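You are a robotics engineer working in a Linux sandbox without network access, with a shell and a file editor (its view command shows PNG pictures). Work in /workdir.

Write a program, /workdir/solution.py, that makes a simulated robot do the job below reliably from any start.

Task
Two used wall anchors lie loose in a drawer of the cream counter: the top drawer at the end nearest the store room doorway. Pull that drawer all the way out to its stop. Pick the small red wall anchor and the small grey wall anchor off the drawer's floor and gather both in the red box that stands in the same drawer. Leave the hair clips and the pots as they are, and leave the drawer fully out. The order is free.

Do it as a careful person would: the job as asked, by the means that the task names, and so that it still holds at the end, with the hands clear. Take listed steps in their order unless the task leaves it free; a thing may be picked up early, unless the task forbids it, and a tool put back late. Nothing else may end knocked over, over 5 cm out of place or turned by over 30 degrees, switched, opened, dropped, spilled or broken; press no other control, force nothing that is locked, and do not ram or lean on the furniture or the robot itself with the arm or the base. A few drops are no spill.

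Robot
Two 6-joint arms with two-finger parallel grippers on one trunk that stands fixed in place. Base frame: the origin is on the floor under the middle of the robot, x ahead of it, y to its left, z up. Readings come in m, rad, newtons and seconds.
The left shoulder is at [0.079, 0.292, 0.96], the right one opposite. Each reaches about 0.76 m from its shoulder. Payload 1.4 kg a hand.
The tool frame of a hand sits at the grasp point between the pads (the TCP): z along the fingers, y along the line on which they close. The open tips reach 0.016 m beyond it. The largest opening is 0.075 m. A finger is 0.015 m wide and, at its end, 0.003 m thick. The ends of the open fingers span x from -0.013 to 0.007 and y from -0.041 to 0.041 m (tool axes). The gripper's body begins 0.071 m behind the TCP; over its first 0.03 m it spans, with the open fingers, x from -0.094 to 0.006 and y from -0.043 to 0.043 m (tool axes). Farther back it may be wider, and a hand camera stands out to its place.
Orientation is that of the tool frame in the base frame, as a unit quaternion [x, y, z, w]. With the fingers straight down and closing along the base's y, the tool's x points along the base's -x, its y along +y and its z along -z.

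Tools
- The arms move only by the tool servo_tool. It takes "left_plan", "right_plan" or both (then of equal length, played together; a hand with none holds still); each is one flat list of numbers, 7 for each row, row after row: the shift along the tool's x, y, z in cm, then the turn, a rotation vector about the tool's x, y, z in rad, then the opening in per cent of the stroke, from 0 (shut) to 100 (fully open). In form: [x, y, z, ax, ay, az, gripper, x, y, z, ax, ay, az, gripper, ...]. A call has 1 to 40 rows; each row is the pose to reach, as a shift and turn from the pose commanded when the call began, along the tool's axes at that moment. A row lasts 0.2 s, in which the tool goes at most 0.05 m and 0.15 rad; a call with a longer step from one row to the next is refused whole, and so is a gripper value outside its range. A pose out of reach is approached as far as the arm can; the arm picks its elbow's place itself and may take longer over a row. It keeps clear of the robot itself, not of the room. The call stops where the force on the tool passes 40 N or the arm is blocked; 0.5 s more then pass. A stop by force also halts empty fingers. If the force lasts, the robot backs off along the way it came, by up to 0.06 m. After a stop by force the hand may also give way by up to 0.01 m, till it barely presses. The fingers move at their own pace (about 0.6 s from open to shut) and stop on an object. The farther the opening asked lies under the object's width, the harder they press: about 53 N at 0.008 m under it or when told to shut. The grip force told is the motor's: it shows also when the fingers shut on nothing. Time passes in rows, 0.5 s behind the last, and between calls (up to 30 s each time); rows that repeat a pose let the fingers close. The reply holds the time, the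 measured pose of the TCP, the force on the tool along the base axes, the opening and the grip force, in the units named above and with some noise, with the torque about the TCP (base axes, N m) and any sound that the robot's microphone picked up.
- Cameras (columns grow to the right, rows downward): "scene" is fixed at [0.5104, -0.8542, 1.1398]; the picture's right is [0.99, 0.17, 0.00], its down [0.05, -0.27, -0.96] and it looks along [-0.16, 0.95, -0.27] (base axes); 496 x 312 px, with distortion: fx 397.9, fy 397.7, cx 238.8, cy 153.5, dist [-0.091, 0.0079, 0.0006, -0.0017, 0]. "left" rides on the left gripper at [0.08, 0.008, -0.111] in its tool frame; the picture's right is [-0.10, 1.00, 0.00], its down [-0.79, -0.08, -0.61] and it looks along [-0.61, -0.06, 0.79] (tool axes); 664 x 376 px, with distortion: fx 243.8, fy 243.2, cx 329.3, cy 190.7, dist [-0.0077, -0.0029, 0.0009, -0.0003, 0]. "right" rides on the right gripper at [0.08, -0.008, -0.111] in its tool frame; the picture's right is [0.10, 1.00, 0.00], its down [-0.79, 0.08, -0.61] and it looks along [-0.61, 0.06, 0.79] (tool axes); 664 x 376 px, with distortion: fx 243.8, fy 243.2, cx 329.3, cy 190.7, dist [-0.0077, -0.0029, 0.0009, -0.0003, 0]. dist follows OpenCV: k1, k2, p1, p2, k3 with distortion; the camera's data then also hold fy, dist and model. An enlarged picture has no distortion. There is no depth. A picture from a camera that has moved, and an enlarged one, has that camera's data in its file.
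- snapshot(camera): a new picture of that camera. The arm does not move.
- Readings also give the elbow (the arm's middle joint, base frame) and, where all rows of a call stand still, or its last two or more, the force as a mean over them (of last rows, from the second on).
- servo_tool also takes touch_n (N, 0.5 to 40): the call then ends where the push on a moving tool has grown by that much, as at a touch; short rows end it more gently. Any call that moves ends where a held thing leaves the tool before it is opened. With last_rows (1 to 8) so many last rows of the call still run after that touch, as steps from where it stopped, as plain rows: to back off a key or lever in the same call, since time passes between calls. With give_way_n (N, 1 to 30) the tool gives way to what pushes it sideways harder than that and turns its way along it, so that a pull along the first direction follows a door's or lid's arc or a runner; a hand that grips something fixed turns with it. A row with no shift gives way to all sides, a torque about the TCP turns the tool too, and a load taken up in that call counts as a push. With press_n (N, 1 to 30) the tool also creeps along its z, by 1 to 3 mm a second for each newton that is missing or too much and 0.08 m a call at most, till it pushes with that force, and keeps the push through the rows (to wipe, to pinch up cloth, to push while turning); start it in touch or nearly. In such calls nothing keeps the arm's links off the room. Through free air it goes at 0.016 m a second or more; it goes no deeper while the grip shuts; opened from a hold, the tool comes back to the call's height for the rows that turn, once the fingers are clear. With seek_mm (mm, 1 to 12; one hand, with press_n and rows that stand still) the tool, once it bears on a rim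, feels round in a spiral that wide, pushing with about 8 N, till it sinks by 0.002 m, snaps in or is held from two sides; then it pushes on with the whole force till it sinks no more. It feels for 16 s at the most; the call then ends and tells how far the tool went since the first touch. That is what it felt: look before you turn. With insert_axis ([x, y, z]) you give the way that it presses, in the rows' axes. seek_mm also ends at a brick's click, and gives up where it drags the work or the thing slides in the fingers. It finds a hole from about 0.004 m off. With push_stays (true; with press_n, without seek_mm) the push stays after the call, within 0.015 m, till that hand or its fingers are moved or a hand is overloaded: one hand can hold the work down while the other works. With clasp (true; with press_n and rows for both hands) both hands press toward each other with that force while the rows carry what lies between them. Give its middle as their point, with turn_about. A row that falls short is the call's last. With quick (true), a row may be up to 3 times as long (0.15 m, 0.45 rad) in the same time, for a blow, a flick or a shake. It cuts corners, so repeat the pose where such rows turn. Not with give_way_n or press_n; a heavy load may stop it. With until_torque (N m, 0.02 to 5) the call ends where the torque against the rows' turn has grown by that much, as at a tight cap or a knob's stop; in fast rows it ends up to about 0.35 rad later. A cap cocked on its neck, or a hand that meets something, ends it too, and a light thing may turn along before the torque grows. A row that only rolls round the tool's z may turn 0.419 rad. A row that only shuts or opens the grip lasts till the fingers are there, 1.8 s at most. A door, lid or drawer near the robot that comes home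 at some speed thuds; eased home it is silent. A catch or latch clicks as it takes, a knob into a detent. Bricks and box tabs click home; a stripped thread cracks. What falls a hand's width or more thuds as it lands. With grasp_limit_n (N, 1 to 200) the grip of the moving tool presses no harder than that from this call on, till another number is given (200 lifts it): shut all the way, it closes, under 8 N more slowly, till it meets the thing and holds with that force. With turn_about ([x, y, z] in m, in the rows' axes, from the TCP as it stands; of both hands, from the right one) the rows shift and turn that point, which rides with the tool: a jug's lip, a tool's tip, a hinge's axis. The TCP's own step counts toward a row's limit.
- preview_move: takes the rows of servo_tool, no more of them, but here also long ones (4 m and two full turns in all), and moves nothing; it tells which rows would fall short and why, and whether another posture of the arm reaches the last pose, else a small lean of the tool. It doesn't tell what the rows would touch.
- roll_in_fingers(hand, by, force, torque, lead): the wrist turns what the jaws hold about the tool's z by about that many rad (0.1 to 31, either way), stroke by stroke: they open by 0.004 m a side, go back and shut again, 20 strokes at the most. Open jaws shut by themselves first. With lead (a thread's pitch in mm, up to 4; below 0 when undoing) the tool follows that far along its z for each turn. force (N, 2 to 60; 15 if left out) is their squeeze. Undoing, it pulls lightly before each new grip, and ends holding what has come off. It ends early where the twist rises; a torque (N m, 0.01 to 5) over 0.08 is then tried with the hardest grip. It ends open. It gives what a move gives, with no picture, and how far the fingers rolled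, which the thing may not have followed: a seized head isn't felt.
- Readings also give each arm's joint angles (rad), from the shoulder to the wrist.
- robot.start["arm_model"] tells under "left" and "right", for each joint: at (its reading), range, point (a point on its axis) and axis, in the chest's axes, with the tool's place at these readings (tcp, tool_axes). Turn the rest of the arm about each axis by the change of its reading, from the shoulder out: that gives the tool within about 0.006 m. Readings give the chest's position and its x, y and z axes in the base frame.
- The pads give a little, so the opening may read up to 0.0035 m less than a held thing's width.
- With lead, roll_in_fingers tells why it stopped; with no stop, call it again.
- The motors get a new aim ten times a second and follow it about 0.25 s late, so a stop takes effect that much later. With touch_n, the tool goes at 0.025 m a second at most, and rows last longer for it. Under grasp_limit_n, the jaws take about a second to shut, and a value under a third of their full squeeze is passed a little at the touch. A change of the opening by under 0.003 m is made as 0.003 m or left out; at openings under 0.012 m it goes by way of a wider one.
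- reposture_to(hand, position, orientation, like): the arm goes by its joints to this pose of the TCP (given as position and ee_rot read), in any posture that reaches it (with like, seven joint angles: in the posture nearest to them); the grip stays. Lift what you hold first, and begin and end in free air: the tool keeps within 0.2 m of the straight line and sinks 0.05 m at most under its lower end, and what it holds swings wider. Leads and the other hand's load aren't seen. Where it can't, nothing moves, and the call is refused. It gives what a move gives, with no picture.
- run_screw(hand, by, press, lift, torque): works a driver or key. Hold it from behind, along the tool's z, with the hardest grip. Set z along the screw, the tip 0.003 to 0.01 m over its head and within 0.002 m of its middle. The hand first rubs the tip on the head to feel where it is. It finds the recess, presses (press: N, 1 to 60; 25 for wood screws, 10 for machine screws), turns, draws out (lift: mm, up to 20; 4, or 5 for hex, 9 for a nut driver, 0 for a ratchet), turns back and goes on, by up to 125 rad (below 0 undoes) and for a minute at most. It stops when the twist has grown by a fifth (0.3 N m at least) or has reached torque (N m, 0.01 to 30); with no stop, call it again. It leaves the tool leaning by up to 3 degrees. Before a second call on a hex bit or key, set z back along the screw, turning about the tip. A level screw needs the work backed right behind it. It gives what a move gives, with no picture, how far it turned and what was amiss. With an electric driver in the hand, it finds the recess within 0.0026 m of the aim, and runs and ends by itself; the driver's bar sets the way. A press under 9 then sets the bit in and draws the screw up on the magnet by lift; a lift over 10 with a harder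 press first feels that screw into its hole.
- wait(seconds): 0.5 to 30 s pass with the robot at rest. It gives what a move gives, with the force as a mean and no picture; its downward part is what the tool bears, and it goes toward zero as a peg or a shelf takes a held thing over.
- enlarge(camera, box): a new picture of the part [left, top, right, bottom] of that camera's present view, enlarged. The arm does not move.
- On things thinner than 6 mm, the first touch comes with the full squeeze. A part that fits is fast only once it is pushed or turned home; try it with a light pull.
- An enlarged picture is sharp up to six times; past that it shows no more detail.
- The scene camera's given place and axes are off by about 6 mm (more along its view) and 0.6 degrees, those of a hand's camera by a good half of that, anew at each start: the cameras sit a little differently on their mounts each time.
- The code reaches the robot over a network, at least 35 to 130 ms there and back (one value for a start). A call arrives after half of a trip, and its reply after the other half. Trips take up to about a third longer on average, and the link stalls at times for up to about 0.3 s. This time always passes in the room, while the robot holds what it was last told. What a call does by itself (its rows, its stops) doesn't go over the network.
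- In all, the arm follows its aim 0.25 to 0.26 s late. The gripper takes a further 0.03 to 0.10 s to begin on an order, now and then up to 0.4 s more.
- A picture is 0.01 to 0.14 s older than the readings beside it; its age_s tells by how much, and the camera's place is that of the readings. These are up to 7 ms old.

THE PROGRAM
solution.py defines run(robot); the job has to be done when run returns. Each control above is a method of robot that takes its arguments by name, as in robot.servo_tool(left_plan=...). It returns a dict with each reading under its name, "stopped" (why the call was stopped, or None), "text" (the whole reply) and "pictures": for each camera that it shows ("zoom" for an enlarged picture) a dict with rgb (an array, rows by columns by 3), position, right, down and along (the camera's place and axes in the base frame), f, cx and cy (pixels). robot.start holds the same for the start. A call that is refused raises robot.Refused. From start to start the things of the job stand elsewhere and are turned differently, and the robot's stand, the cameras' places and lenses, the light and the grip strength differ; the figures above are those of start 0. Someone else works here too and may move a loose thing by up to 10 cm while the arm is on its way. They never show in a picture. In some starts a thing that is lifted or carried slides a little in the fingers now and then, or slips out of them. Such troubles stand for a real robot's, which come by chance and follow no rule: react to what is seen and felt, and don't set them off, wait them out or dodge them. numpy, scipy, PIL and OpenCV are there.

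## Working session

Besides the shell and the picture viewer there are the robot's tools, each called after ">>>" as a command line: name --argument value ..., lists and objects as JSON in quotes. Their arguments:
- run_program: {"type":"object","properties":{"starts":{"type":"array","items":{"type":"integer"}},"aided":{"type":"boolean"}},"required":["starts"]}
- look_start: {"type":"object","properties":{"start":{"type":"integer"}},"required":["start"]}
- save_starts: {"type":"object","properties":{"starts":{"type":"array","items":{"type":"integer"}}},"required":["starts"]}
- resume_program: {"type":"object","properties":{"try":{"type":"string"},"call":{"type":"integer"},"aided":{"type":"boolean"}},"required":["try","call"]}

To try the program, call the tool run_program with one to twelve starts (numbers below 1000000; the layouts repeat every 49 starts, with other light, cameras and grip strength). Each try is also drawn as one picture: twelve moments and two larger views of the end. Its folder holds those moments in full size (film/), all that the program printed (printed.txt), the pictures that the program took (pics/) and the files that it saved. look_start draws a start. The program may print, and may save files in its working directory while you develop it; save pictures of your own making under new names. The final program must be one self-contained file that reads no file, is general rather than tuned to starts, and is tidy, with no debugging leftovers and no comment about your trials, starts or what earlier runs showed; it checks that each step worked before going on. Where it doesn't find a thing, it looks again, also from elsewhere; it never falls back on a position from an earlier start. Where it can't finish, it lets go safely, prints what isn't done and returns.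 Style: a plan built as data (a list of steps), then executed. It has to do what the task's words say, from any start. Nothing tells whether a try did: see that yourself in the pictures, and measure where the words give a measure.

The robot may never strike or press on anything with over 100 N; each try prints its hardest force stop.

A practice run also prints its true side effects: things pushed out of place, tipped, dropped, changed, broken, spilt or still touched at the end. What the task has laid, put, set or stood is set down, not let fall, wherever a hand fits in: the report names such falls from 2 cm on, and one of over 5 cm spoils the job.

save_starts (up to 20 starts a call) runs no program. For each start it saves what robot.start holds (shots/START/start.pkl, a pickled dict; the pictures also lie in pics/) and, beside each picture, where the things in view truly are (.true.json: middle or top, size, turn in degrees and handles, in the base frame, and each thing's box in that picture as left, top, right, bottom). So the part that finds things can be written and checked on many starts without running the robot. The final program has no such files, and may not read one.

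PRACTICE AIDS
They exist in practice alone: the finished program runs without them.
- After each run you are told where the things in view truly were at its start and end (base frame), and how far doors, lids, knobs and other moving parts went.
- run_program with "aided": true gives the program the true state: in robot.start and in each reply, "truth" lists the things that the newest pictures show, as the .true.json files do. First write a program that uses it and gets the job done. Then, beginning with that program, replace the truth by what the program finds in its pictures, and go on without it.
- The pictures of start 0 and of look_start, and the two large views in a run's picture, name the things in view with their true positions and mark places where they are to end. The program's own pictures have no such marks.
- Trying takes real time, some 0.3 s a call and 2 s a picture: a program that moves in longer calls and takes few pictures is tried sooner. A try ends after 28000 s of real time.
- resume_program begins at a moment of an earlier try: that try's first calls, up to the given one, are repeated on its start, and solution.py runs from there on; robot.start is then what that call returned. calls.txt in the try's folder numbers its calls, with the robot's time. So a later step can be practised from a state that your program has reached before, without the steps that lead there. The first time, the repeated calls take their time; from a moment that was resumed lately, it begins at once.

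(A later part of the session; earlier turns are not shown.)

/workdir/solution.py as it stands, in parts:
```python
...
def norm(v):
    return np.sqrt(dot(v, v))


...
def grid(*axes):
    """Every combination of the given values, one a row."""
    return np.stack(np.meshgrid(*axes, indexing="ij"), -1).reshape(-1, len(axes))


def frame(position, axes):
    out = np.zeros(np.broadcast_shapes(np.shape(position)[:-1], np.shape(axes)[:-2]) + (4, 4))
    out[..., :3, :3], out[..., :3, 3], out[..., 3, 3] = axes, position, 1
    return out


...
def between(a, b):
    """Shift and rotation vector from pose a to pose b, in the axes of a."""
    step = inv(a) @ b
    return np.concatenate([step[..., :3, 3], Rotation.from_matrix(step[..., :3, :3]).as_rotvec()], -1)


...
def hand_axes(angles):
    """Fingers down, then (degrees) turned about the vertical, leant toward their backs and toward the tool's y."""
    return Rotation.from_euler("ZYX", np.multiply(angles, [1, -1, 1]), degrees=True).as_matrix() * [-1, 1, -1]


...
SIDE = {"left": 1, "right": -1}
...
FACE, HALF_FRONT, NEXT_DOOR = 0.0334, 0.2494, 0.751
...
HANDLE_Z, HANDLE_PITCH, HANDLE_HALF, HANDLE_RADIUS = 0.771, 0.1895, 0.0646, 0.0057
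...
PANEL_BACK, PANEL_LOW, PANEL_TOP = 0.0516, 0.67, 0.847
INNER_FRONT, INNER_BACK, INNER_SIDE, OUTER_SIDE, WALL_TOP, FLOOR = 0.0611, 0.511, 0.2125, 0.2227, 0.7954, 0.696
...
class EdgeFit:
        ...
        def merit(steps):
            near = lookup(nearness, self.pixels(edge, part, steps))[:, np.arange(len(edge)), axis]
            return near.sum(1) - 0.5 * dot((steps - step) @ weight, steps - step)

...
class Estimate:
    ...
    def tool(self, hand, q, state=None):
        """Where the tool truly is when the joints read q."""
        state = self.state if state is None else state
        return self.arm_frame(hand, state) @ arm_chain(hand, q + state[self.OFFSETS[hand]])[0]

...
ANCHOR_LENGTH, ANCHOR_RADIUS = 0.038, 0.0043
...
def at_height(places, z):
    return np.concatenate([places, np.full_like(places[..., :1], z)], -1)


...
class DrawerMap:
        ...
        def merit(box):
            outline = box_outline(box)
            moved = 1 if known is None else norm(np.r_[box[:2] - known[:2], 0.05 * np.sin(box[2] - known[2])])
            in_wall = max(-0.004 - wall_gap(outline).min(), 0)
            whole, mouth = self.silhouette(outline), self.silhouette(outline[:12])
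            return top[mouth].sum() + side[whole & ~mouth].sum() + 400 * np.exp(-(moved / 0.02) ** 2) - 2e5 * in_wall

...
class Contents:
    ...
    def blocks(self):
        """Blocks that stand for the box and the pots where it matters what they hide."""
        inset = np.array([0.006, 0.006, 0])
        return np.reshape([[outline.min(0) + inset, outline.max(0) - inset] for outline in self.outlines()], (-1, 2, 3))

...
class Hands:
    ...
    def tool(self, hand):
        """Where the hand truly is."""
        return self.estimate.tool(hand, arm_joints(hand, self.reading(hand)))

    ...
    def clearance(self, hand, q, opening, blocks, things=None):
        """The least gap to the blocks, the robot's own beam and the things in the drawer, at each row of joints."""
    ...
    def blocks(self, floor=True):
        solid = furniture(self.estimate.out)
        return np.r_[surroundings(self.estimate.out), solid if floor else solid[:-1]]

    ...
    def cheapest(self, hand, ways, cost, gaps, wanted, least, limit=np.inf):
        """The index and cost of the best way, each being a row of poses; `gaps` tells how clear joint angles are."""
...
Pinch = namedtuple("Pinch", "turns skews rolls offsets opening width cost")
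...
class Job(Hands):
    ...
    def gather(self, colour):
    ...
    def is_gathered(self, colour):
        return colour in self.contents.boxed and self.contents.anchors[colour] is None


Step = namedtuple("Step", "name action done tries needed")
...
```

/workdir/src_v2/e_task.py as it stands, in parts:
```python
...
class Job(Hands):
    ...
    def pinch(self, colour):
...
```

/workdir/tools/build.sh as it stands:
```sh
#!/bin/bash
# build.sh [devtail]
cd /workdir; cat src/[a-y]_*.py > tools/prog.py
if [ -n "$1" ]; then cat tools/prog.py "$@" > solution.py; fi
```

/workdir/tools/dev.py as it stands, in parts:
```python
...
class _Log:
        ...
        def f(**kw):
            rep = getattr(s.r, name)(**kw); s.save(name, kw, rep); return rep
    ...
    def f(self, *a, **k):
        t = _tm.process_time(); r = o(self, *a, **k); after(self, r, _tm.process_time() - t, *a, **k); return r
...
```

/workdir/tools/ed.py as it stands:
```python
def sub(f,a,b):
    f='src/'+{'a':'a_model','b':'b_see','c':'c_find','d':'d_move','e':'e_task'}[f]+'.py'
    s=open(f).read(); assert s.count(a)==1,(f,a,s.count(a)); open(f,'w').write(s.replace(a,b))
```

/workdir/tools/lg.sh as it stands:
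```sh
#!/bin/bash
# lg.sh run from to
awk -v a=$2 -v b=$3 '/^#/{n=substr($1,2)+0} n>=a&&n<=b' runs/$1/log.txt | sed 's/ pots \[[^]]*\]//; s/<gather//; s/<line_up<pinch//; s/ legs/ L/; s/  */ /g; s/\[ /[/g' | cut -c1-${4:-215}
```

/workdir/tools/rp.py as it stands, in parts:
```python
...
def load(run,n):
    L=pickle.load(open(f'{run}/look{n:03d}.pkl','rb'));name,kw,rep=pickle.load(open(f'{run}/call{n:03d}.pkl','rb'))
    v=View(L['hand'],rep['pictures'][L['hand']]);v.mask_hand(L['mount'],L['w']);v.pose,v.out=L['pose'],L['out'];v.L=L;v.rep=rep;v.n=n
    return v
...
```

```bash
cd /workdir; export OMP_NUM_THREADS=1; python - <<'E'
import sys;sys.path.insert(0,'tools')
from ed import sub
sub('a','''        edges += [(kind, (near - out, side * y, z), (far, side * y, z)) for side in (1, -1) for kind, near, far, y, z in (
            ("step", FACE, PANEL_BACK - out, HALF_FRONT, PANEL_TOP), ("step", INNER_FRONT, FACE, INNER_SIDE, WALL_TOP),
            ("step", INNER_FRONT, FACE, OUTER_SIDE, WALL_TOP), ("soft", INNER_FRONT, FACE, INNER_SIDE, FLOOR))]
''','''        lengthwise = [("step", FACE, PANEL_BACK - out, HALF_FRONT, PANEL_TOP),
                      ("step", INNER_FRONT, FACE, INNER_SIDE, WALL_TOP),
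                      ("step", INNER_FRONT, FACE, OUTER_SIDE, WALL_TOP),
                      ("soft", INNER_FRONT, FACE, INNER_SIDE, FLOOR)]
        edges += [(kind, (near - out, side * y, z), (far, side * y, z))
                  for side in (1, -1) for kind, near, far, y, z in lengthwise]
''')
sub('a','''        edges += [(kind, (x - out, -half, z), (x - out, half, z)) for kind, x, half, z in (
            ("step", FACE, HALF_FRONT, PANEL_TOP), ("step", PANEL_BACK, HALF_FRONT, PANEL_TOP),
            ("step", INNER_FRONT, INNER_SIDE, WALL_TOP), ("soft", INNER_FRONT, INNER_SIDE, FLOOR),
            ("step", INNER_BACK, INNER_SIDE, WALL_TOP + 0.0034), ("soft", INNER_BACK, INNER_SIDE, FLOOR + 0.003))]
''','''        crosswise = [("step", FACE, HALF_FRONT, PANEL_TOP),
                     ("step", PANEL_BACK, HALF_FRONT, PANEL_TOP),
                     ("step", INNER_FRONT, INNER_SIDE, WALL_TOP),
                     ("soft", INNER_FRONT, INNER_SIDE, FLOOR),
                     ("step", INNER_BACK, INNER_SIDE, WALL_TOP + 0.0034),
                     ("soft", INNER_BACK, INNER_SIDE, FLOOR + 0.003)]
        edges += [(kind, (x - out, -half, z), (x - out, half, z)) for kind, x, half, z in crosswise]
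''')
sub('b','''            best = np.array([tries[merit(tries).argmax()] for tries in best[:, None] + jitter * (np.arange(60) > 0)[:, None]])
''','''            jitter[:, 0] = 0
            best = np.array([tries[merit(tries).argmax()] for tries in best[:, None] + jitter])
''')
sub('d','''        radii = np.r_[radii, np.full(len(self.load[hand]), ANCHOR_RADIUS)] + 0.025 * norm(centres - tool[..., None, :3, 3])
''','''        margins = 0.025 * norm(centres - tool[..., None, :3, 3])
        radii = np.r_[radii, np.full(len(self.load[hand]), ANCHOR_RADIUS)] + margins
''')
sub('d','''        for (out, up, out_gaps), (into, down, in_gaps) in sorted(product(leaving, arriving), key=lambda p: p[0][1] + p[1][1]):
''','''        pairs = sorted(product(leaving, arriving), key=lambda pair: pair[0][1] + pair[1][1])
        for (out, up, out_gaps), (into, down, in_gaps) in pairs:
''')
sub('d','''        miss = self.tool(hand)[:3, 3] - goal[:3, 3]
        return miss[2] < height + 0.015 and norm(miss[:2]) < beside and norm(between(goal, self.tool(hand))[3:]) < turned
''','''        tool = self.tool(hand)
        miss = tool[:3, 3] - goal[:3, 3]
        return miss[2] < height + 0.015 and norm(miss[:2]) < beside and norm(between(goal, tool)[3:]) < turned
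''')
sub('e','''        for hand, side, first, last, far in product(SIDE, (1, -1), (45, 35, 55), (20, 30), (0.33, 0.3, 0.27, 0.24, 0.21)):
            outs = np.linspace(now, far, 6)
            lean = np.interp(outs, [0.08, far], [first, last])
            poses = frame(at_height(np.c_[-outs, 0 * outs], HANDLE_Z), hand_axes(side * np.c_[0 * lean - 90, 0 * lean, lean]))
''','''        distances = 0.33, 0.3, 0.27, 0.24, 0.21
        for hand, side, first, last, far in product(SIDE, (1, -1), (45, 35, 55), (20, 30), distances):
            outs = np.linspace(now, far, 6)
            leans = np.interp(outs, [0.08, far], [first, last])
            poses = frame(grid(-outs, [0], [HANDLE_Z]), hand_axes(side * grid([-90], [0], leans)))
''')
sub('e','''                plans.append((far + min(room.min(), 0.25) / 2 - abs(first - 45) / 500 - last / 2000, hand, poses, q, outs))
''','''                merit = far + min(room.min(), 0.25) / 2 - abs(first - 45) / 500 - last / 2000
                plans.append((merit, hand, poses, q, outs))
''')
sub('e','''            plans[hand] = self.cheapest(hand, way, cost, lambda q: self.clearance(hand, q, 0, self.blocks()), 0.012, 0.004)
''','''            plans[hand] = self.cheapest(hand, way, cost, lambda q: self.clearance(hand, q, 0, self.blocks()),
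                                        0.012, 0.004)
''')
sub('e','''        tries = grid([0.1, 0.17, 0.24, 0.31], np.linspace(-0.18, 0.18, 7), [0.92, 0.97], np.arange(-75, 76, 25), [0, 12, 25])
        poses = frame(tries[:, :3] - [self.estimate.out, 0, 0], hand_axes(np.c_[tries[:, 3:], np.zeros(len(tries))]))
''','''        tries = grid([0.1, 0.17, 0.24, 0.31], np.linspace(-0.18, 0.18, 7), [0.92, 0.97],
                     np.arange(-75, 76, 25), [0, 12, 25], [0])
        poses = frame(tries[:, :3] - [self.estimate.out, 0, 0], hand_axes(tries[:, 3:]))
''')
sub('e','''        turn, skew, lean, roll, off = grid(pinch.turns, pinch.skews, np.arange(-20, 46, 5), pinch.rolls, pinch.offsets).T
''','''        turn, skew, lean, roll, off = grid(pinch.turns, pinch.skews, LEANS, pinch.rolls, pinch.offsets).T
''')
sub('e','''ACROSS = Pinch(''','''LEANS = np.arange(-20, 46, 5)
ACROSS = Pinch(''')
sub('e','''            if seen is None or norm(seen.centre - anchor.centre) > 0.007 or abs(np.sin(seen.angle - anchor.angle)) > 0.2:
''','''            if seen is None or not lies_as(seen, anchor):
''')
sub('c','''def into_wall(anchor):''','''def lies_as(anchor, other):
    return norm(anchor.centre - other.centre) < 0.007 and abs(np.sin(anchor.angle - other.angle)) < 0.2


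def into_wall(anchor):''')
sub('e','''                                         lambda q: self.clearance(hand, q, opening, blocks, things), 0.012, 0.001, limit)
''','''                                         lambda q: self.clearance(hand, q, opening, blocks, things),
                                         0.012, 0.001, limit)
''')
sub('e','"""Lifts the anchor just over the box\'s rim and follows the box if that has moved; gives the pose to let go in."""','"""Carries the anchor low to the box, following that if it has moved; gives the pose to let go in."""')
sub('e','''WORK = [
''','''
def gather_step(colour):
    return Step(f"put the {colour} anchor in the box", lambda job: job.gather(colour),
                lambda job: job.is_gathered(colour), 5, False)


WORK = [
''')
sub('e','''    Step("put the red anchor in the box", lambda job: job.gather("red"), lambda job: job.is_gathered("red"), 5, False),
    Step("put the grey anchor in the box", lambda job: job.gather("grey"), lambda job: job.is_gathered("grey"), 5, False),
''','''    gather_step("red"),
    gather_step("grey"),
''')
E
grep -n '.\{121,\}' src/*.py | grep -v '# DEV' | cut -c1-150
cat > tools/final.sh <<'E'
#!/bin/bash
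# the clean program
cd /workdir; cat src/[a-y]_*.py | grep -v '# DEV$' | python -c "import sys;open('solution.py','w').write(sys.stdin.read().rstrip()+'\n')"
E
chmod +x tools/final.sh; tools/build.sh tools/dev.py; timeout 500 python tools/mock.py 0 4 | cut -c1-150
```

```text
  grasp [348.7 -78.7] 131 left [180.  35.   4.] 0.0 0.028 cost 0.92 1.7s
  grasp [300.7 -13. ] 147 left [180.  20.   0.] 0.0 0.028 cost 0.31 1.6s
0 OK [0.6 0.1 0. ] calls 45 14s 
  grasp [285.  -34.5] 74 left [180.  10.   0.] 4.999999999999999 0.028 cost 0.46 1.6s
  grasp [ 301.4 -194.5] 136 right [-10. -10.   8.] 4.999999999999999 0.028 cost 1.87 2.3s
1 OK [0.6 0.1 0. ] calls 48 18s 
  grasp [ 324.7 -162.4] 10 right [ 0. 20. -8.] 0.0 0.028 cost 0.86 1.7s
  grasp [265.7 -68.5] 101 right [180.  10.   0.] 0.0 0.028 cost 0.20 1.7s
2 OK [0.6 0.  0. ] calls 46 13s 
  grasp [ 286.3 -104.2] 29 right [ 0. 15.  0.] 0.0 0.028 cost 0.46 1.6s
  grasp [ 325.5 -177.3] 70 right [ 10.   5. -12.] 0.0 0.028 cost 1.84 1.8s
3 OK [0.6 0.  0. ] calls 46 15s 
```

>>> run_program --starts '[4913,4962,5011,4907,4938,4916,4901,4950,4915,4937,4903,4908]'

```text
start 4913: the program ran to its end; ended at 787 s after 215 calls; force stops 3, the hardest at 40 N; side effects: clip was pushed out of place; clip was pushed out of place; clip was pushed out of place; clip was pushed out of place; clip was pushed out of place; clip was pushed out of place; picture: runs/020_start4913/film.png
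truly, at the start (base frame, m): grooming counter far right top drawer middle [0.809, 0.05, 0.729], slid to 0.0 (shut 0.0, open 0.39); hair brush middle [0.71, 0.262, 0.895], turned -88.0 degrees
truly, at the end (base frame, m): grooming counter far right top drawer middle [0.436, 0.05, 0.729], slid to 0.3729 (shut 0.0, open 0.39); wall anchor middle [0.4, -0.084, 0.703], turned -134.0 degrees; spent battery box middle [0.391, -0.102, 0.719], turned 83.0 degrees
truly, parts that move: grooming counter far right top drawer slides from 0 (shut) to 390 (open) mm: 0 at the start, 0 to 390 on the way, 372.9 at the end; grooming counter far right second drawer slides from 0 (shut) to 390 (open) mm: 0 at the start, 0 to 0 on the way, 0 at the end; pink toothbrush button slides from 0 (shut) to 3 (open) mm: -0 at the start, -0 to -0 on the way, -0 at the end; blue toothbrush button slides from 0 (shut) to 3 (open) mm: -0 at the start, -0 to -0 on the way, -0 at the end
TROUBLE put the grey anchor in the box - the anchor has slipped out of the fingers
TROUBLE put the grey anchor in the box - the fingers missed the anchor
TROUBLE put the grey anchor in the box - the fingers missed the anchor
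TROUBLE put the grey anchor in the box - the fingers missed the anchor
TROUBLE put the grey anchor in the box - the fingers did not reach the drawer's floor
TROUBLE put the grey anchor in the box - the fingers did not reach the drawer's floor
TROUBLE put the grey anchor in the box - the right hand was stopped: stopped in row 19 (right hand): the force on the tool passed its limit at 40 N (the readings are from after the stop); the commanded pose is now the measured one
TROUBLE put the grey anchor in the box - the right hand was stopped: stopped in row 19 (right hand): the force on the tool passed its limit at 40 N (the readings are from after the stop); the commanded pose is now the measured one
TROUBLE put the grey anchor in the box - the fingers missed the anchor
TROUBLE put the grey anchor in the box - the fingers did not reach the drawer's floor
Not done: put the grey anchor in the box (the fingers did not reach the drawer's floor)

start 4962: the program ran to its end; ended at 592 s after 167 calls; force stops 1, the hardest at 40 N; side effects: none; picture: runs/020_start4962/film.png
truly, at the start (base frame, m): grooming counter far right top drawer middle [0.809, 0.05, 0.729], slid to 0.0 (shut 0.0, open 0.39); hair brush middle [0.71, 0.262, 0.895], turned -88.0 degrees
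truly, at the end (base frame, m): grooming counter far right top drawer middle [0.419, 0.05, 0.729], slid to 0.39 (shut 0.0, open 0.39); wall anchor middle [0.428, -0.075, 0.703], turned 5.0 degrees; spent battery box middle [0.431, -0.093, 0.719], turned 97.0 degrees; wall anchor middle [0.443, -0.117, 0.703], turned 4.0 degrees; hair clip middle [0.379, 0.213, 0.699], turned -90.0 degrees; hair clip middle [0.41, 0.215, 0.699], turned -91.0 degrees
truly, parts that move: grooming counter far right top drawer slides from 0 (shut) to 390 (open) mm: 0 at the start, 0 to 390 on the way, 390 at the end; grooming counter far right second drawer slides from 0 (shut) to 390 (open) mm: 0 at the start, 0 to 0 on the way, 0 at the end; pink toothbrush button slides from 0 (shut) to 3 (open) mm: -0 at the start, -0 to -0 on the way, -0 at the end; blue toothbrush button slides from 0 (shut) to 3 (open) mm: -0 at the start, -0 to -0 on the way, -0 at the end
TROUBLE put the grey anchor in the box - the fingers missed the anchor
TROUBLE put the grey anchor in the box - the fingers missed the anchor
TROUBLE put the grey anchor in the box - the fingers missed the anchor

start 5011: the program ran to its end; ended at 422 s after 119 calls; force stops 0; side effects: none; picture: runs/020_start5011/film.png
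truly, at the start (base frame, m): grooming counter far right top drawer middle [0.809, 0.05, 0.729], slid to 0.0 (shut 0.0, open 0.39); hair brush middle [0.71, 0.262, 0.895], turned -88.0 degrees
truly, at the end (base frame, m): grooming counter far right top drawer middle [0.421, 0.05, 0.729], slid to 0.3887 (shut 0.0, open 0.39); wall anchor middle [0.445, -0.083, 0.703], turned -166.0 degrees; spent battery box middle [0.446, -0.096, 0.719], turned 104.0 degrees; wall anchor middle [0.451, -0.105, 0.703], turned 8.0 degrees; hair clip middle [0.38, 0.213, 0.699], turned -90.0 degrees; hair clip middle [0.411, 0.215, 0.699], turned -91.0 degrees
truly, parts that move: grooming counter far right top drawer slides from 0 (shut) to 390 (open) mm: 0 at the start, 0 to 390 on the way, 388.7 at the end; grooming counter far right second drawer slides from 0 (shut) to 390 (open) mm: 0 at the start, 0 to 0 on the way, 0 at the end; pink toothbrush button slides from 0 (shut) to 3 (open) mm: -0 at the start, -0 to -0 on the way, -0 at the end; blue toothbrush button slides from 0 (shut) to 3 (open) mm: -0 at the start, -0 to -0 on the way, -0 at the end
TROUBLE put the grey anchor in the box - the fingers missed the anchor

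start 4907: the program ran to its end; ended at 258 s after 72 calls; force stops 0; side effects: none; picture: runs/020_start4907/film.png
truly, at the start (base frame, m): grooming counter far right top drawer middle [0.809, 0.05, 0.729], slid to 0.0 (shut 0.0, open 0.39); hair brush middle [0.71, 0.263, 0.895], turned -88.0 degrees; electric toothbrush middle [0.79, -0.05, 0.988], turned -90.0 degrees
truly, at the end (base frame, m): grooming counter far right top drawer middle [0.42, 0.05, 0.729], slid to 0.3894 (shut 0.0, open 0.39); wall anchor middle [0.311, -0.072, 0.703], turned 102.0 degrees; spent battery box middle [0.327, -0.079, 0.719], turned 104.0 degrees; wall anchor middle [0.329, -0.095, 0.703], turned -165.0 degrees
truly, parts that move: grooming counter far right top drawer slides from 0 (shut) to 390 (open) mm: 0 at the start, 0 to 390 on the way, 389.4 at the end; grooming counter far right second drawer slides from 0 (shut) to 390 (open) mm: 0 at the start, 0 to 0 on the way, 0 at the end; pink toothbrush button slides from 0 (shut) to 3 (open) mm: -0 at the start, -0 to -0 on the way, -0 at the end

start 4938: the program ran to its end; ended at 271 s after 82 calls; force stops 0; side effects: none; picture: runs/020_start4938/film.png
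truly, at the start (base frame, m): grooming counter far right top drawer middle [0.809, 0.0, 0.729], slid to 0.0 (shut 0.0, open 0.39); hair brush middle [0.71, 0.212, 0.895], turned -88.0 degrees
truly, at the end (base frame, m): grooming counter far right top drawer middle [0.42, 0.0, 0.729], slid to 0.3896 (shut 0.0, open 0.39); wall anchor middle [0.366, -0.066, 0.703], turned -153.0 degrees; spent battery box middle [0.362, -0.078, 0.719], turned 29.0 degrees; wall anchor middle [0.364, -0.08, 0.703], turned 26.0 degrees
truly, parts that move: grooming counter far right top drawer slides from 0 (shut) to 390 (open) mm: 0 at the start, 0 to 390 on the way, 389.6 at the end; grooming counter far right second drawer slides from 0 (shut) to 390 (open) mm: 0 at the start, 0 to 0 on the way, 0 at the end; pink toothbrush button slides from 0 (shut) to 3 (open) mm: -0 at the start, -0 to -0 on the way, -0 at the end; blue toothbrush button slides from 0 (shut) to 3 (open) mm: -0 at the start, -0 to -0 on the way, -0 at the end

start 4916: the program ran to its end; ended at 277 s after 85 calls; force stops 0; side effects: none; picture: runs/020_start4916/film.png
truly, at the start (base frame, m): grooming counter far right top drawer middle [0.859, 0.05, 0.729], slid to 0.0 (shut 0.0, open 0.39); hair brush middle [0.76, 0.262, 0.895], turned -88.0 degrees
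truly, at the end (base frame, m): grooming counter far right top drawer middle [0.469, 0.05, 0.729], slid to 0.3898 (shut 0.0, open 0.39); wall anchor middle [0.432, -0.025, 0.703], turned -89.0 degrees; spent battery box middle [0.444, -0.028, 0.719], turned -3.0 degrees; wall anchor middle [0.453, -0.031, 0.703], turned 90.0 degrees; hair clip middle [0.433, 0.213, 0.699], turned -90.0 degrees
truly, parts that move: grooming counter far right top drawer slides from 0 (shut) to 390 (open) mm: 0 at the start, 0 to 390 on the way, 389.8 at the end; grooming counter far right second drawer slides from 0 (shut) to 390 (open) mm: 0 at the start, 0 to 0 on the way, 0 at the end; pink toothbrush button slides from 0 (shut) to 3 (open) mm: -0 at the start, -0 to -0 on the way, -0 at the end

start 4901: the program ran to its end; ended at 286 s after 84 calls; force stops 0; side effects: none; picture: runs/020_start4901/film.png
truly, at the start (base frame, m): grooming counter far right top drawer middle [0.859, 0.1, 0.729], slid to 0.0 (shut 0.0, open 0.39)
truly, at the end (base frame, m): grooming counter far right top drawer middle [0.469, 0.1, 0.729], slid to 0.3898 (shut 0.0, open 0.39); wall anchor middle [0.475, -0.002, 0.703], turned -2.0 degrees; spent battery box middle [0.467, 0.0, 0.719], turned 0.0 degrees; wall anchor middle [0.471, -0.019, 0.703], turned -8.0 degrees; hair clip middle [0.398, 0.263, 0.699], turned -90.0 degrees; hair clip middle [0.429, 0.265, 0.699], turned -91.0 degrees; hair clip middle [0.458, 0.265, 0.699], turned -91.0 degrees; hair clip middle [0.398, 0.188, 0.699], turned -87.0 degrees
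truly, parts that move: grooming counter far right top drawer slides from 0 (shut) to 390 (open) mm: 0 at the start, 0 to 390 on the way, 389.8 at the end; blue toothbrush button slides from 0 (shut) to 3 (open) mm: -0 at the start, -0 to -0 on the way, -0 at the end; grooming counter far right second drawer slides from 0 (shut) to 390 (open) mm: 0 at the start, 0 to 0 on the way, 0 at the end; pink toothbrush button slides from 0 (shut) to 3 (open) mm: -0 at the start, -0 to -0 on the way, -0 at the end

start 4950: the program ran to its end; ended at 329 s after 94 calls; force stops 1, the hardest at 40 N; side effects: none; picture: runs/020_start4950/film.png
truly, at the start (base frame, m): grooming counter far right top drawer middle [0.859, 0.1, 0.729], slid to 0.0 (shut 0.0, open 0.39); hair brush middle [0.76, 0.312, 0.895], turned -88.0 degrees
truly, at the end (base frame, m): grooming counter far right top drawer middle [0.469, 0.1, 0.729], slid to 0.3899 (shut 0.0, open 0.39); wall anchor middle [0.451, 0.004, 0.703], turned -89.0 degrees; spent battery box middle [0.467, 0.0, 0.719], turned 0.0 degrees; wall anchor middle [0.472, -0.025, 0.703], turned 0.0 degrees; hair clip middle [0.398, 0.263, 0.699], turned -90.0 degrees; hair clip middle [0.429, 0.265, 0.699], turned -91.0 degrees; hair clip middle [0.458, 0.265, 0.699], turned -91.0 degrees; hair clip middle [0.398, 0.188, 0.699], turned -87.0 degrees
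truly, parts that move: grooming counter far right top drawer slides from 0 (shut) to 390 (open) mm: 0 at the start, 0 to 390 on the way, 389.9 at the end; grooming counter far right second drawer slides from 0 (shut) to 390 (open) mm: 0 at the start, 0 to 0 on the way, 0 at the end; pink toothbrush button slides from 0 (shut) to 3 (open) mm: -0 at the start, -0 to -0 on the way, -0 at the end
TROUBLE put the grey anchor in the box - something holds up the right hand

start 4915: the program ran to its end; ended at 255 s after 77 calls; force stops 0; side effects: none; picture: runs/020_start4915/film.png
truly, at the start (base frame, m): grooming counter far right top drawer middle [0.859, 0.0, 0.729], slid to 0.0 (shut 0.0, open 0.39)
truly, at the end (base frame, m): grooming counter far right top drawer middle [0.47, 0.0, 0.729], slid to 0.3897 (shut 0.0, open 0.39); wall anchor middle [0.384, -0.144, 0.703], turned -84.0 degrees; spent battery box middle [0.373, -0.134, 0.719], turned -170.0 degrees; wall anchor middle [0.344, -0.148, 0.703], turned -111.0 degrees
truly, parts that move: grooming counter far right top drawer slides from 0 (shut) to 390 (open) mm: 0 at the start, 0 to 390 on the way, 389.7 at the end; grooming counter far right second drawer slides from 0 (shut) to 390 (open) mm: 0 at the start, 0 to 0 on the way, 0 at the end; pink toothbrush button slides from 0 (shut) to 3 (open) mm: -0 at the start, -0 to -0 on the way, -0 at the end; blue toothbrush button slides from 0 (shut) to 3 (open) mm: -0 at the start, -0 to -0 on the way, -0 at the end

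start 4937: the program ran to its end; ended at 260 s after 80 calls; force stops 0; side effects: none; picture: runs/020_start4937/film.png
truly, at the start (base frame, m): grooming counter far right top drawer middle [0.859, 0.05, 0.729], slid to 0.0 (shut 0.0, open 0.39)
truly, at the end (base frame, m): grooming counter far right top drawer middle [0.469, 0.05, 0.729], slid to 0.39 (shut 0.0, open 0.39); wall anchor middle [0.372, -0.104, 0.703], turned -121.0 degrees; spent battery box middle [0.387, -0.098, 0.719], turned 110.0 degrees; wall anchor middle [0.403, -0.107, 0.703], turned 95.0 degrees
truly, parts that move: grooming counter far right top drawer slides from 0 (shut) to 390 (open) mm: 0 at the start, 0 to 390 on the way, 390 at the end; grooming counter far right second drawer slides from 0 (shut) to 390 (open) mm: 0 at the start, 0 to 0 on the way, 0 at the end; pink toothbrush button slides from 0 (shut) to 3 (open) mm: -0 at the start, -0 to -0 on the way, -0 at the end

start 4903: the program ran to its end; ended at 246 s after 77 calls; force stops 0; side effects: none; picture: runs/020_start4903/film.png
truly, at the start (base frame, m): grooming counter far right top drawer middle [0.859, 0.05, 0.729], slid to 0.0 (shut 0.0, open 0.39)
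truly, at the end (base frame, m): grooming counter far right top drawer middle [0.47, 0.05, 0.729], slid to 0.3895 (shut 0.0, open 0.39); wall anchor middle [0.416, -0.101, 0.703], turned -93.0 degrees; spent battery box middle [0.41, -0.089, 0.719], turned 77.0 degrees; wall anchor middle [0.397, -0.101, 0.703], turned -104.0 degrees
truly, parts that move: grooming counter far right top drawer slides from 0 (shut) to 390 (open) mm: 0 at the start, 0 to 390 on the way, 389.5 at the end; grooming counter far right second drawer slides from 0 (shut) to 390 (open) mm: 0 at the start, 0 to 0 on the way, 0 at the end; pink toothbrush button slides from 0 (shut) to 3 (open) mm: -0 at the start, -0 to -0 on the way, -0 at the end; blue toothbrush button slides from 0 (shut) to 3 (open) mm: -0 at the start, -0 to -0 on the way, -0 at the end

start 4908: the program ran to its end; ended at 246 s after 74 calls; force stops 0; side effects: none; picture: runs/020_start4908/film.png
truly, at the start (base frame, m): grooming counter far right top drawer middle [0.859, 0.05, 0.729], slid to 0.0 (shut 0.0, open 0.39); hair brush middle [0.76, 0.262, 0.895], turned -88.0 degrees
truly, at the end (base frame, m): grooming counter far right top drawer middle [0.47, 0.05, 0.729], slid to 0.3895 (shut 0.0, open 0.39); wall anchor middle [0.363, -0.091, 0.703], turned -92.0 degrees; spent battery box middle [0.364, -0.107, 0.719], turned -86.0 degrees; wall anchor middle [0.369, -0.118, 0.703], turned -104.0 degrees
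truly, parts that move: grooming counter far right top drawer slides from 0 (shut) to 390 (open) mm: 0 at the start, 0 to 390 on the way, 389.5 at the end; grooming counter far right second drawer slides from 0 (shut) to 390 (open) mm: 0 at the start, 0 to 0 on the way, 0 at the end; pink toothbrush button slides from 0 (shut) to 3 (open) mm: -0 at the start, -0 to -0 on the way, -0 at the end
```

```bash
cd /workdir; cat > tools/f.sh <<'E'
#!/bin/bash
# f.sh run from to : short log
/workdir/tools/lg.sh $1 $2 $3 330 | grep -v "${4:-settle<\|travel<\|back_off<}" | sed 's/ step \[[^]]*\] \[[^]]*\]//; s/ chi[0-9]*//; s/<line_up<take//; s/ L1 at//; s/yaw,lean,roll //; s/ [0-9.]*s$//; s/stopped in row \([0-9]*\).*/FORCE row \1/; s/put the grey anchor in the box - //' | cut -c1-180
E
chmod +x tools/f.sh; tools/f.sh 020_start4913 50 215 'NOTHING' | grep -v 'travel<\(survey\|park\)' | awk '/settle</ && !/FORCE|touch|stop/ {next} {print}' | cut -c1-150
```

```text
#50 LOOK l True 147/177 out 389.3 box(240 -146 y102) grey(329 -204 y19 n1)
#53 LOOK r True 145/161 out 389.2 box(240 -146 y102) grey(332 -202 y17 n2)
 GRASP right [160. 30. -24.] off 10.0 open 0.02 cost 7.52 z 716.7
#54 t191 r travel<close_in [333.5 -191.2 849.2] lag [0.2 -0.2 2.5] 0.5d F [2.7 0.9 0.2] w 20.1 
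#55 LOOK r True 167/171 out 389.2 box(240 -146 y102) grey(332 -202 y17 n2)
#56 t198 r travel<close_in L2 at [331.7 -188.8 778.9] lag [-1.6 2.2 4.2] 0.4d F [-4.6 -3.1 1.4] w 20.1 
#57 LOOK r True 78/88 out 389.1 box(238 -146 y104) grey(335 -201 y21 n3)
#61 LOOK r True 30/30 out 389.0 box(238 -146 y104) grey(335 -201 y21 n3)
#62 t212 r touch_down<take [336.4 -191.4 716.2] lag [1.3 4.6 13.9] 0.6d F [-4.8 -1.8 5.4] w 19.8 
#63 t214 r grip<take [338.3 -190.6 715.2] lag [3.3 5.4 12.9] 1.1d F [-3.8 -0.9 5. ] w 14.9 
#64 t215 r grip<take [339.6 -190.2 719.2] lag [4.6 5.7 16.9] 1.4d F [0.6 -0.8 0.2] w 6.8 FORCE row 1
 RELEASE [-12. 9.] [0. 20. -10. 2. 0.8] z 726.3
#65 t219 r carry_to_box [335.9 -189.7 788.9] lag [-1. 1. 4.1] 0.8d F [0.5 -0.4 -1.9] w 0.0 
TROUBLE the anchor has slipped out of the fingers
#66 t221 r grip<let_go<recover [337. -188.6 792. ] lag [0.1 2.1 7.2] 0.5d F [2.7 1.5 -1.1] w 18.0 
#67 t223 r back_off<let_go<recover [337.2 -185.9 797.1] lag [0.2 2.6 5.1] 0.4d F [-1.6 -1. -1.8] w 18.0 
#69 LOOK r True 251/276 out 388.9 box(241 -148 y104) grey(334 -200 y7 n1)
#72 LOOK r True 202/215 out 388.8 box(238 -146 y105) grey(332 -201 y7 n2)
 GRASP right [170. 30. -24.] off 4.999999999999999 open 0.02 cost 7.95 z 716.7
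#73 t256 r travel<close_in [329.6 -194. 849.6] lag [0.6 -1.3 2.8] 0.7d F [-1.9 -0.4 1.3] w 20.1 
#74 LOOK r True 163/169 out 388.7 box(238 -146 y105) grey(332 -201 y7 n2)
#75 t263 r travel<close_in L2 at [328.2 -192.5 777.5] lag [-0.7 0.2 2.8] 0.5d F [-2.4 -1.9 0.2] w 20.1 
#76 LOOK r True 77/85 out 388.6 box(239 -146 y104) grey(332 -201 y7 n2)
#80 LOOK r True 24/26 out 388.6 box(239 -146 y104) grey(332 -201 y7 n2)
#81 t277 r touch_down<take [330.2 -192.4 716.4] lag [4.6 1.4 11.7] 0.7d F [-2.8 -0.9 4.8] w 19.8 
#82 t279 r grip<take [330.1 -192.5 715.5] lag [4.5 1.3 10.8] 0.7d F [-3.6 -0.3 3.5] w 14.9 
#83 t281 r grip<take [334.2 -191.8 719.8] lag [8.6 2. 15. ] 2.1d F [0.3 0.9 -0.6] w 0.0 FORCE row 2
#84 t283 r grip<take [334.1 -191.4 719.7] lag [8.5 2.4 14.9] 2.1d F [-1. 0.1 0. ] w 20.1 
#85 t286 r back_off<take [336.2 -190. 780.2] lag [2.1 1.3 2.5] 1.0d F [0.7 -0.2 -3. ] w 20.1 
TROUBLE the fingers missed the anchor
#89 LOOK l True 250/262 out 388.6 box(239 -146 y103) grey(336 -204 y172 n1)
#91 LOOK l True 210/225 out 388.7 box(240 -145 y104) grey(335 -203 y173 n2)
 GRASP left [150. 45. -20.] off 0.0 open 0.02 cost 8.19 z 714.7
#92 t323 l travel<close_in [329.1 -185.6 841.4] lag [0.4 4.7 -3.3] 1.2d F [-6.2 3.5 1. ] w 20.1 
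#93 LOOK l True 173/198 out 388.8 box(240 -145 y104) grey(335 -203 y173 n2)
#94 t330 l travel<close_in L2 at [333.6 -185. 773.3] lag [4.8 5.3 0.6] 0.5d F [-5.5 4.1 1.6] w 20.1 
#95 LOOK l True 106/118 out 388.6 box(240 -145 y104) grey(338 -205 y169 n3)
#99 LOOK l True 36/42 out 388.5 box(240 -145 y104) grey(338 -205 y169 n3)
#100 t342 l touch_down<take [337.2 -192.9 717.3] lag [9.3 5.3 7.6] 1.1d F [-6.1 6.5 4.2] w 20.1 
#101 t344 l grip<take [337.3 -193.8 718.2] lag [9.4 4.5 8.5] 1.3d F [-2.2 2. 3.1] w 14.9 
#102 t346 l grip<take [338.5 -196.7 719.9] lag [10.6 1.5 10.2] 1.8d F [-3.4 2.7 3.9] w 0.0 
#103 t349 l grip<take [343.9 -193.1 720.8] lag [16.1 5.2 11.1] 2.6d F [2.2 -1.4 -0.6] w 20.1 
#104 t351 l back_off<take [341. -187.5 757.6] lag [-2.9 5.5 -21.2] 1.7d F [-0.8 -1.7 -2.7] w 20.1 
TROUBLE the fingers missed the anchor
#106 LOOK l True 242/251 out 388.7 box(240 -145 y104)
#108 LOOK l True 269/280 out 388.7 box(239 -147 y105)
#111 LOOK r True 238/273 out 388.7 box(238 -149 y105) grey(336 -204 y173 n1)
#113 LOOK r True 127/139 out 388.7 box(238 -149 y105) grey(335 -205 y172 n2)
 GRASP left [150. 45. -24.] off -5.0 open 0.02 cost 9.44 z 715.0
#115 t424 l travel<close_in [330. -187.2 864.1] lag [5.3 2.1 19.1] 1.7d F [-6.6 4.5 0.1] w 20.1 
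#116 t426 l travel<close_in [325.5 -190.2 844.7] lag [0.7 -0.9 -0.3] 0.2d F [-12.8 9.3 0.6] w 20.1 
#117 LOOK l True 154/183 out 388.6 box(238 -149 y105) grey(335 -205 y172 n2)
#118 t433 l travel<close_in L2 at [329.3 -190.6 800.1] lag [4.6 -1.3 27.1] 1.8d F [-7.1 8.2 7.9] w 20.1 
#119 t438 l travel<close_in L3 at [318.6 -188.7 747. ] lag [-6. 0.6 -26. ] 1.2d F [-5.6 5.8 2.1] w 20.1 
#120 t444 l travel<close_in L3 at [324.7 -188.7 773.8] lag [0. 0.6 0.8] 0.4d F [-6.8 7.3 1.9] w 20.1 
#121 LOOK l True 89/109 out 388.5 box(238 -149 y105) grey(339 -204 y169 n3)
#124 LOOK l True 40/49 out 388.4 box(238 -149 y105) grey(339 -204 y169 n3)
#125 t454 l touch_down<take [329.9 -191.3 716. ] lag [1.4 -1.8 8.8] 0.2d F [-5.5 6.5 5.6] w 19.8 
#126 t456 l grip<take [331.2 -191.9 716. ] lag [2.6 -2.4 8.8] 0.5d F [-5.9 4.7 4. ] w 14.9 
#127 t458 l grip<take [334.4 -192.6 718.3] lag [5.8 -3.1 11.1] 1.4d F [-3.9 3.4 3.5] w 0.0 
#128 t461 l grip<take [338.2 -190.6 719. ] lag [9.7 -1.1 11.8] 1.7d F [3.9 -1.6 -1.1] w 20.1 
#129 t464 l back_off<take [334.3 -188.7 758.3] lag [-4. 1.9 -18.7] 2.0d F [5.6 -3.9 -2.9] w 20.1 
TROUBLE the fingers missed the anchor
#131 LOOK l True 242/257 out 388.3 box(235 -145 y100) grey(334 -208 y176 n1)
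#133 LOOK l True 203/217 out 388.2 box(236 -144 y99) grey(333 -207 y177 n2)
 GRASP left [150. 45. -24.] off 0.0 open 0.02 cost 12.08 z 715.0
#134 t497 l travel<close_in [326.9 -196.6 865.7] lag [0.4 -4.1 20.7] 2.2d F [0.4 -0.6 1.1] w 20.1 
#135 t499 l travel<close_in [327.6 -192.4 846.6] lag [1.1 0.1 1.5] 0.3d F [-1.5 0.3 1.1] w 20.1 
#136 LOOK l True 151/177 out 388.1 box(236 -144 y99) grey(333 -207 y177 n2)
#137 t506 l travel<close_in L2 at [329.2 -189.9 772. ] lag [2.7 2.7 -1. ] 0.4d F [-6.7 5.1 1.7] w 20.1 
#138 LOOK l True 77/110 out 387.9 box(236 -144 y99) grey(335 -208 y174 n3)
#143 LOOK l True 39/40 out 387.8 box(236 -144 y99) grey(335 -208 y174 n3)
#144 t520 l touch_down<take [330.3 -190.9 720.6] lag [5.4 9.2 -0.8] 1.0d F [1.9 0.1 0.2] w 20.1 FORCE row 6
#145 t522 l touch_down<take [330.5 -192.7 720.4] lag [8. 10. 11.2] 0.8d F [-0.9 1.6 2.6] w 20.1 
#146 t524 l back_off<take [332.2 -184.5 765.7] lag [1.7 8.2 -12.7] 1.7d F [2.5 -1.5 -3.1] w 20.1 
TROUBLE the fingers did not reach the drawer's floor
#148 LOOK l True 239/249 out 387.4 box(236 -144 y99) grey(335 -208 y174 n3)
 GRASP right [190. 20. 8.] off -5.0 open 0.028 cost 8.31 z 715.5
#150 t556 r travel<close_in L2 at [319.6 -208.8 848.9] lag [-5.1 0.8 3.4] 0.7d F [-6.6 -0.5 0. ] w 27.9 
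#151 LOOK r True 151/163 out 386.9 box(236 -144 y99) grey(335 -208 y174 n3)
#152 t564 r travel<close_in L2 at [337.1 -207. 814.5] lag [12.8 2.6 41. ] 4.2d F [-5.9 -1.4 12.7] w 27.9 
#153 t569 r travel<close_in L2 at [310.3 -213. 740.6] lag [-14. -3.4 -32.9] 3.6d F [-2.6 -1.8 1.8] w 27.9 
#154 t578 r travel<close_in L3 at [325.1 -210.1 773.5] lag [0.8 -0.5 -0. ] 0.1d F [-1.5 -2.2 1.5] w 27.9 
#155 LOOK r True 100/141 out 386.7 box(289 -147 y101) grey(335 -208 y174 n3)
#160 LOOK r True 73/94 out 386.7 box(289 -147 y101) grey(335 -208 y174 n3)
#161 t598 r touch_down<take [351.5 -210.5 740.7] lag [33.2 -6.1 55.5] 6.2d F [-6.7 -5.2 21.2] w 28.5 
#162 t600 r touch_down<take [353.6 -209.8 736.9] lag [62.8 -6.3 83.2] 10.5d F [-2.9 -7.8 32.4] w 28.5 
#163 t604 r back_off<take [342.6 -212.9 775.4] lag [-11. -3.1 -19.5] 2.6d F [2.1 0.3 -3. ] w 27.9 
TROUBLE the fingers did not reach the drawer's floor
 GRASP right [190. 20. 8.] off -5.0 open 0.028 cost 8.62 z 715.5
#164 t618 r travel<close_in L3 at [339.1 -206.2 815.4] lag [14.4 3.4 41.9] 4.0d F [-5.8 -1.6 10.7] w 27.9 
#165 t623 r travel<close_in L2 at [364.4 -209. 813.1] lag [39.6 0.6 39.6] 8.8d F [-4.3 -2.8 18.1] w 27.9 
#166 t628 r travel<close_in L2 at [347.7 -212.6 802. ] lag [-5.3 -1.4 -15.9] 1.5d F [-0.7 -0.2 1.8] w 27.9 FORCE row 19
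TROUBLE the right hand was stopped: FORCE row 19
 GRASP right [190. 20. 8.] off -5.0 open 0.028 cost 8.55 z 715.5
#167 t639 r travel<close_in L2 at [317.9 -212.1 762.3] lag [-6.8 -2.5 -11.2] 1.5d F [-0.1 -0.6 1.3] w 27.9 
#168 LOOK r True 94/121 out 386.7 box(349 -147 y101) grey(335 -208 y174 n3)
#175 LOOK r True 69/93 out 386.7 grey(335 -208 y174 n3)
TROUBLE the right hand was stopped: FORCE row 19
#179 LOOK r True 254/278 out 388.1 box(168 -154 y83) grey(333 -206 y179 n4)
 GRASP right [150. 45. -24.] off 0.0 open 0.02 cost 10.70 z 715.0
#180 t688 r travel<close_in [326.5 -188.7 855.2] lag [0.3 3.8 10.2] 1.3d F [-3.2 -1.7 0.3] w 20.1 
#181 LOOK r True 155/173 out 388.0 box(168 -154 y83) grey(333 -206 y179 n4)
#182 t694 r travel<close_in L2 at [329.3 -187.3 785.7] lag [3.2 5.2 12.7] 1.4d F [-3.6 -2.7 1.9] w 20.1 
#183 LOOK r True 97/127 out 387.9 box(168 -154 y83) grey(334 -204 y175 n5)
#189 LOOK r True 61/65 out 387.9 box(168 -154 y83) grey(334 -204 y175 n5)
#190 t710 r touch_down<take [327.9 -189.4 716.1] lag [4.9 8.3 15.7] 1.9d F [-5.7 -3.1 2.7] w 20.1 
#191 t712 r grip<take [328.3 -190.1 716.3] lag [5.3 7.6 15.9] 1.7d F [-5.1 -2.5 3.1] w 14.9 
#192 t714 r grip<take [327. -191.4 713.1] lag [4. 6.3 12.7] 1.2d F [-3.6 -2.1 1.3] w 0.0 
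#193 t717 r grip<take [327.6 -186.8 715. ] lag [4.7 10.9 14.7] 1.8d F [-0.3 0. -0.4] w 20.1 
#194 t720 r back_off<take [325.5 -187.1 769. ] lag [-2.1 -0.4 -4. ] 0.6d F [1.3 1.4 -1.7] w 20.1 
TROUBLE the fingers missed the anchor
#196 LOOK r True 280/313 out 388.4 box(168 -154 y83) grey(329 -206 y5 n1)
#198 LOOK r True 148/163 out 388.5 box(168 -154 y83) grey(328 -206 y4 n2)
 GRASP right [180. 20. 8.] off -5.0 open 0.028 cost 8.80 z 715.5
#199 t745 r travel<close_in [318.1 -206.9 845.1] lag [0.2 1.6 -0.4] 0.6d F [5.6 1.3 -0.8] w 27.9 
#200 LOOK r True 148/163 out 388.4 box(168 -154 y83) grey(328 -206 y4 n2)
#201 t752 r travel<close_in L2 at [318.4 -209.8 783.7] lag [0.5 -1.3 10.2] 0.5d F [-5. -1.7 1.4] w 28.2 
#202 LOOK r True 136/151 out 388.4 box(168 -154 y83) grey(328 -206 y4 n2)
#210 LOOK r True 81/95 out 388.3 box(168 -154 y83) grey(328 -206 y4 n2)
#211 t772 r touch_down<take [341.3 -210.5 742.3] lag [46.1 -9.4 60.4] 8.3d F [0.2 -6.9 18.3] w 28.5 
#212 t774 r touch_down<take [362.6 -209.1 746. ] lag [90.9 -10.1 97.1] 16.7d F [-0.7 -9.9 29.1] w 28.8 
#213 t779 r back_off<take [352.8 -213.1 793.2] lag [-9.8 -3.9 -10.8] 2.5d F [-0.6 -0.7 -1.7] w 28.2 
TROUBLE the fingers did not reach the drawer's floor
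Not done: put the grey anchor in the box (the fingers did not reach the drawer's floor)
```

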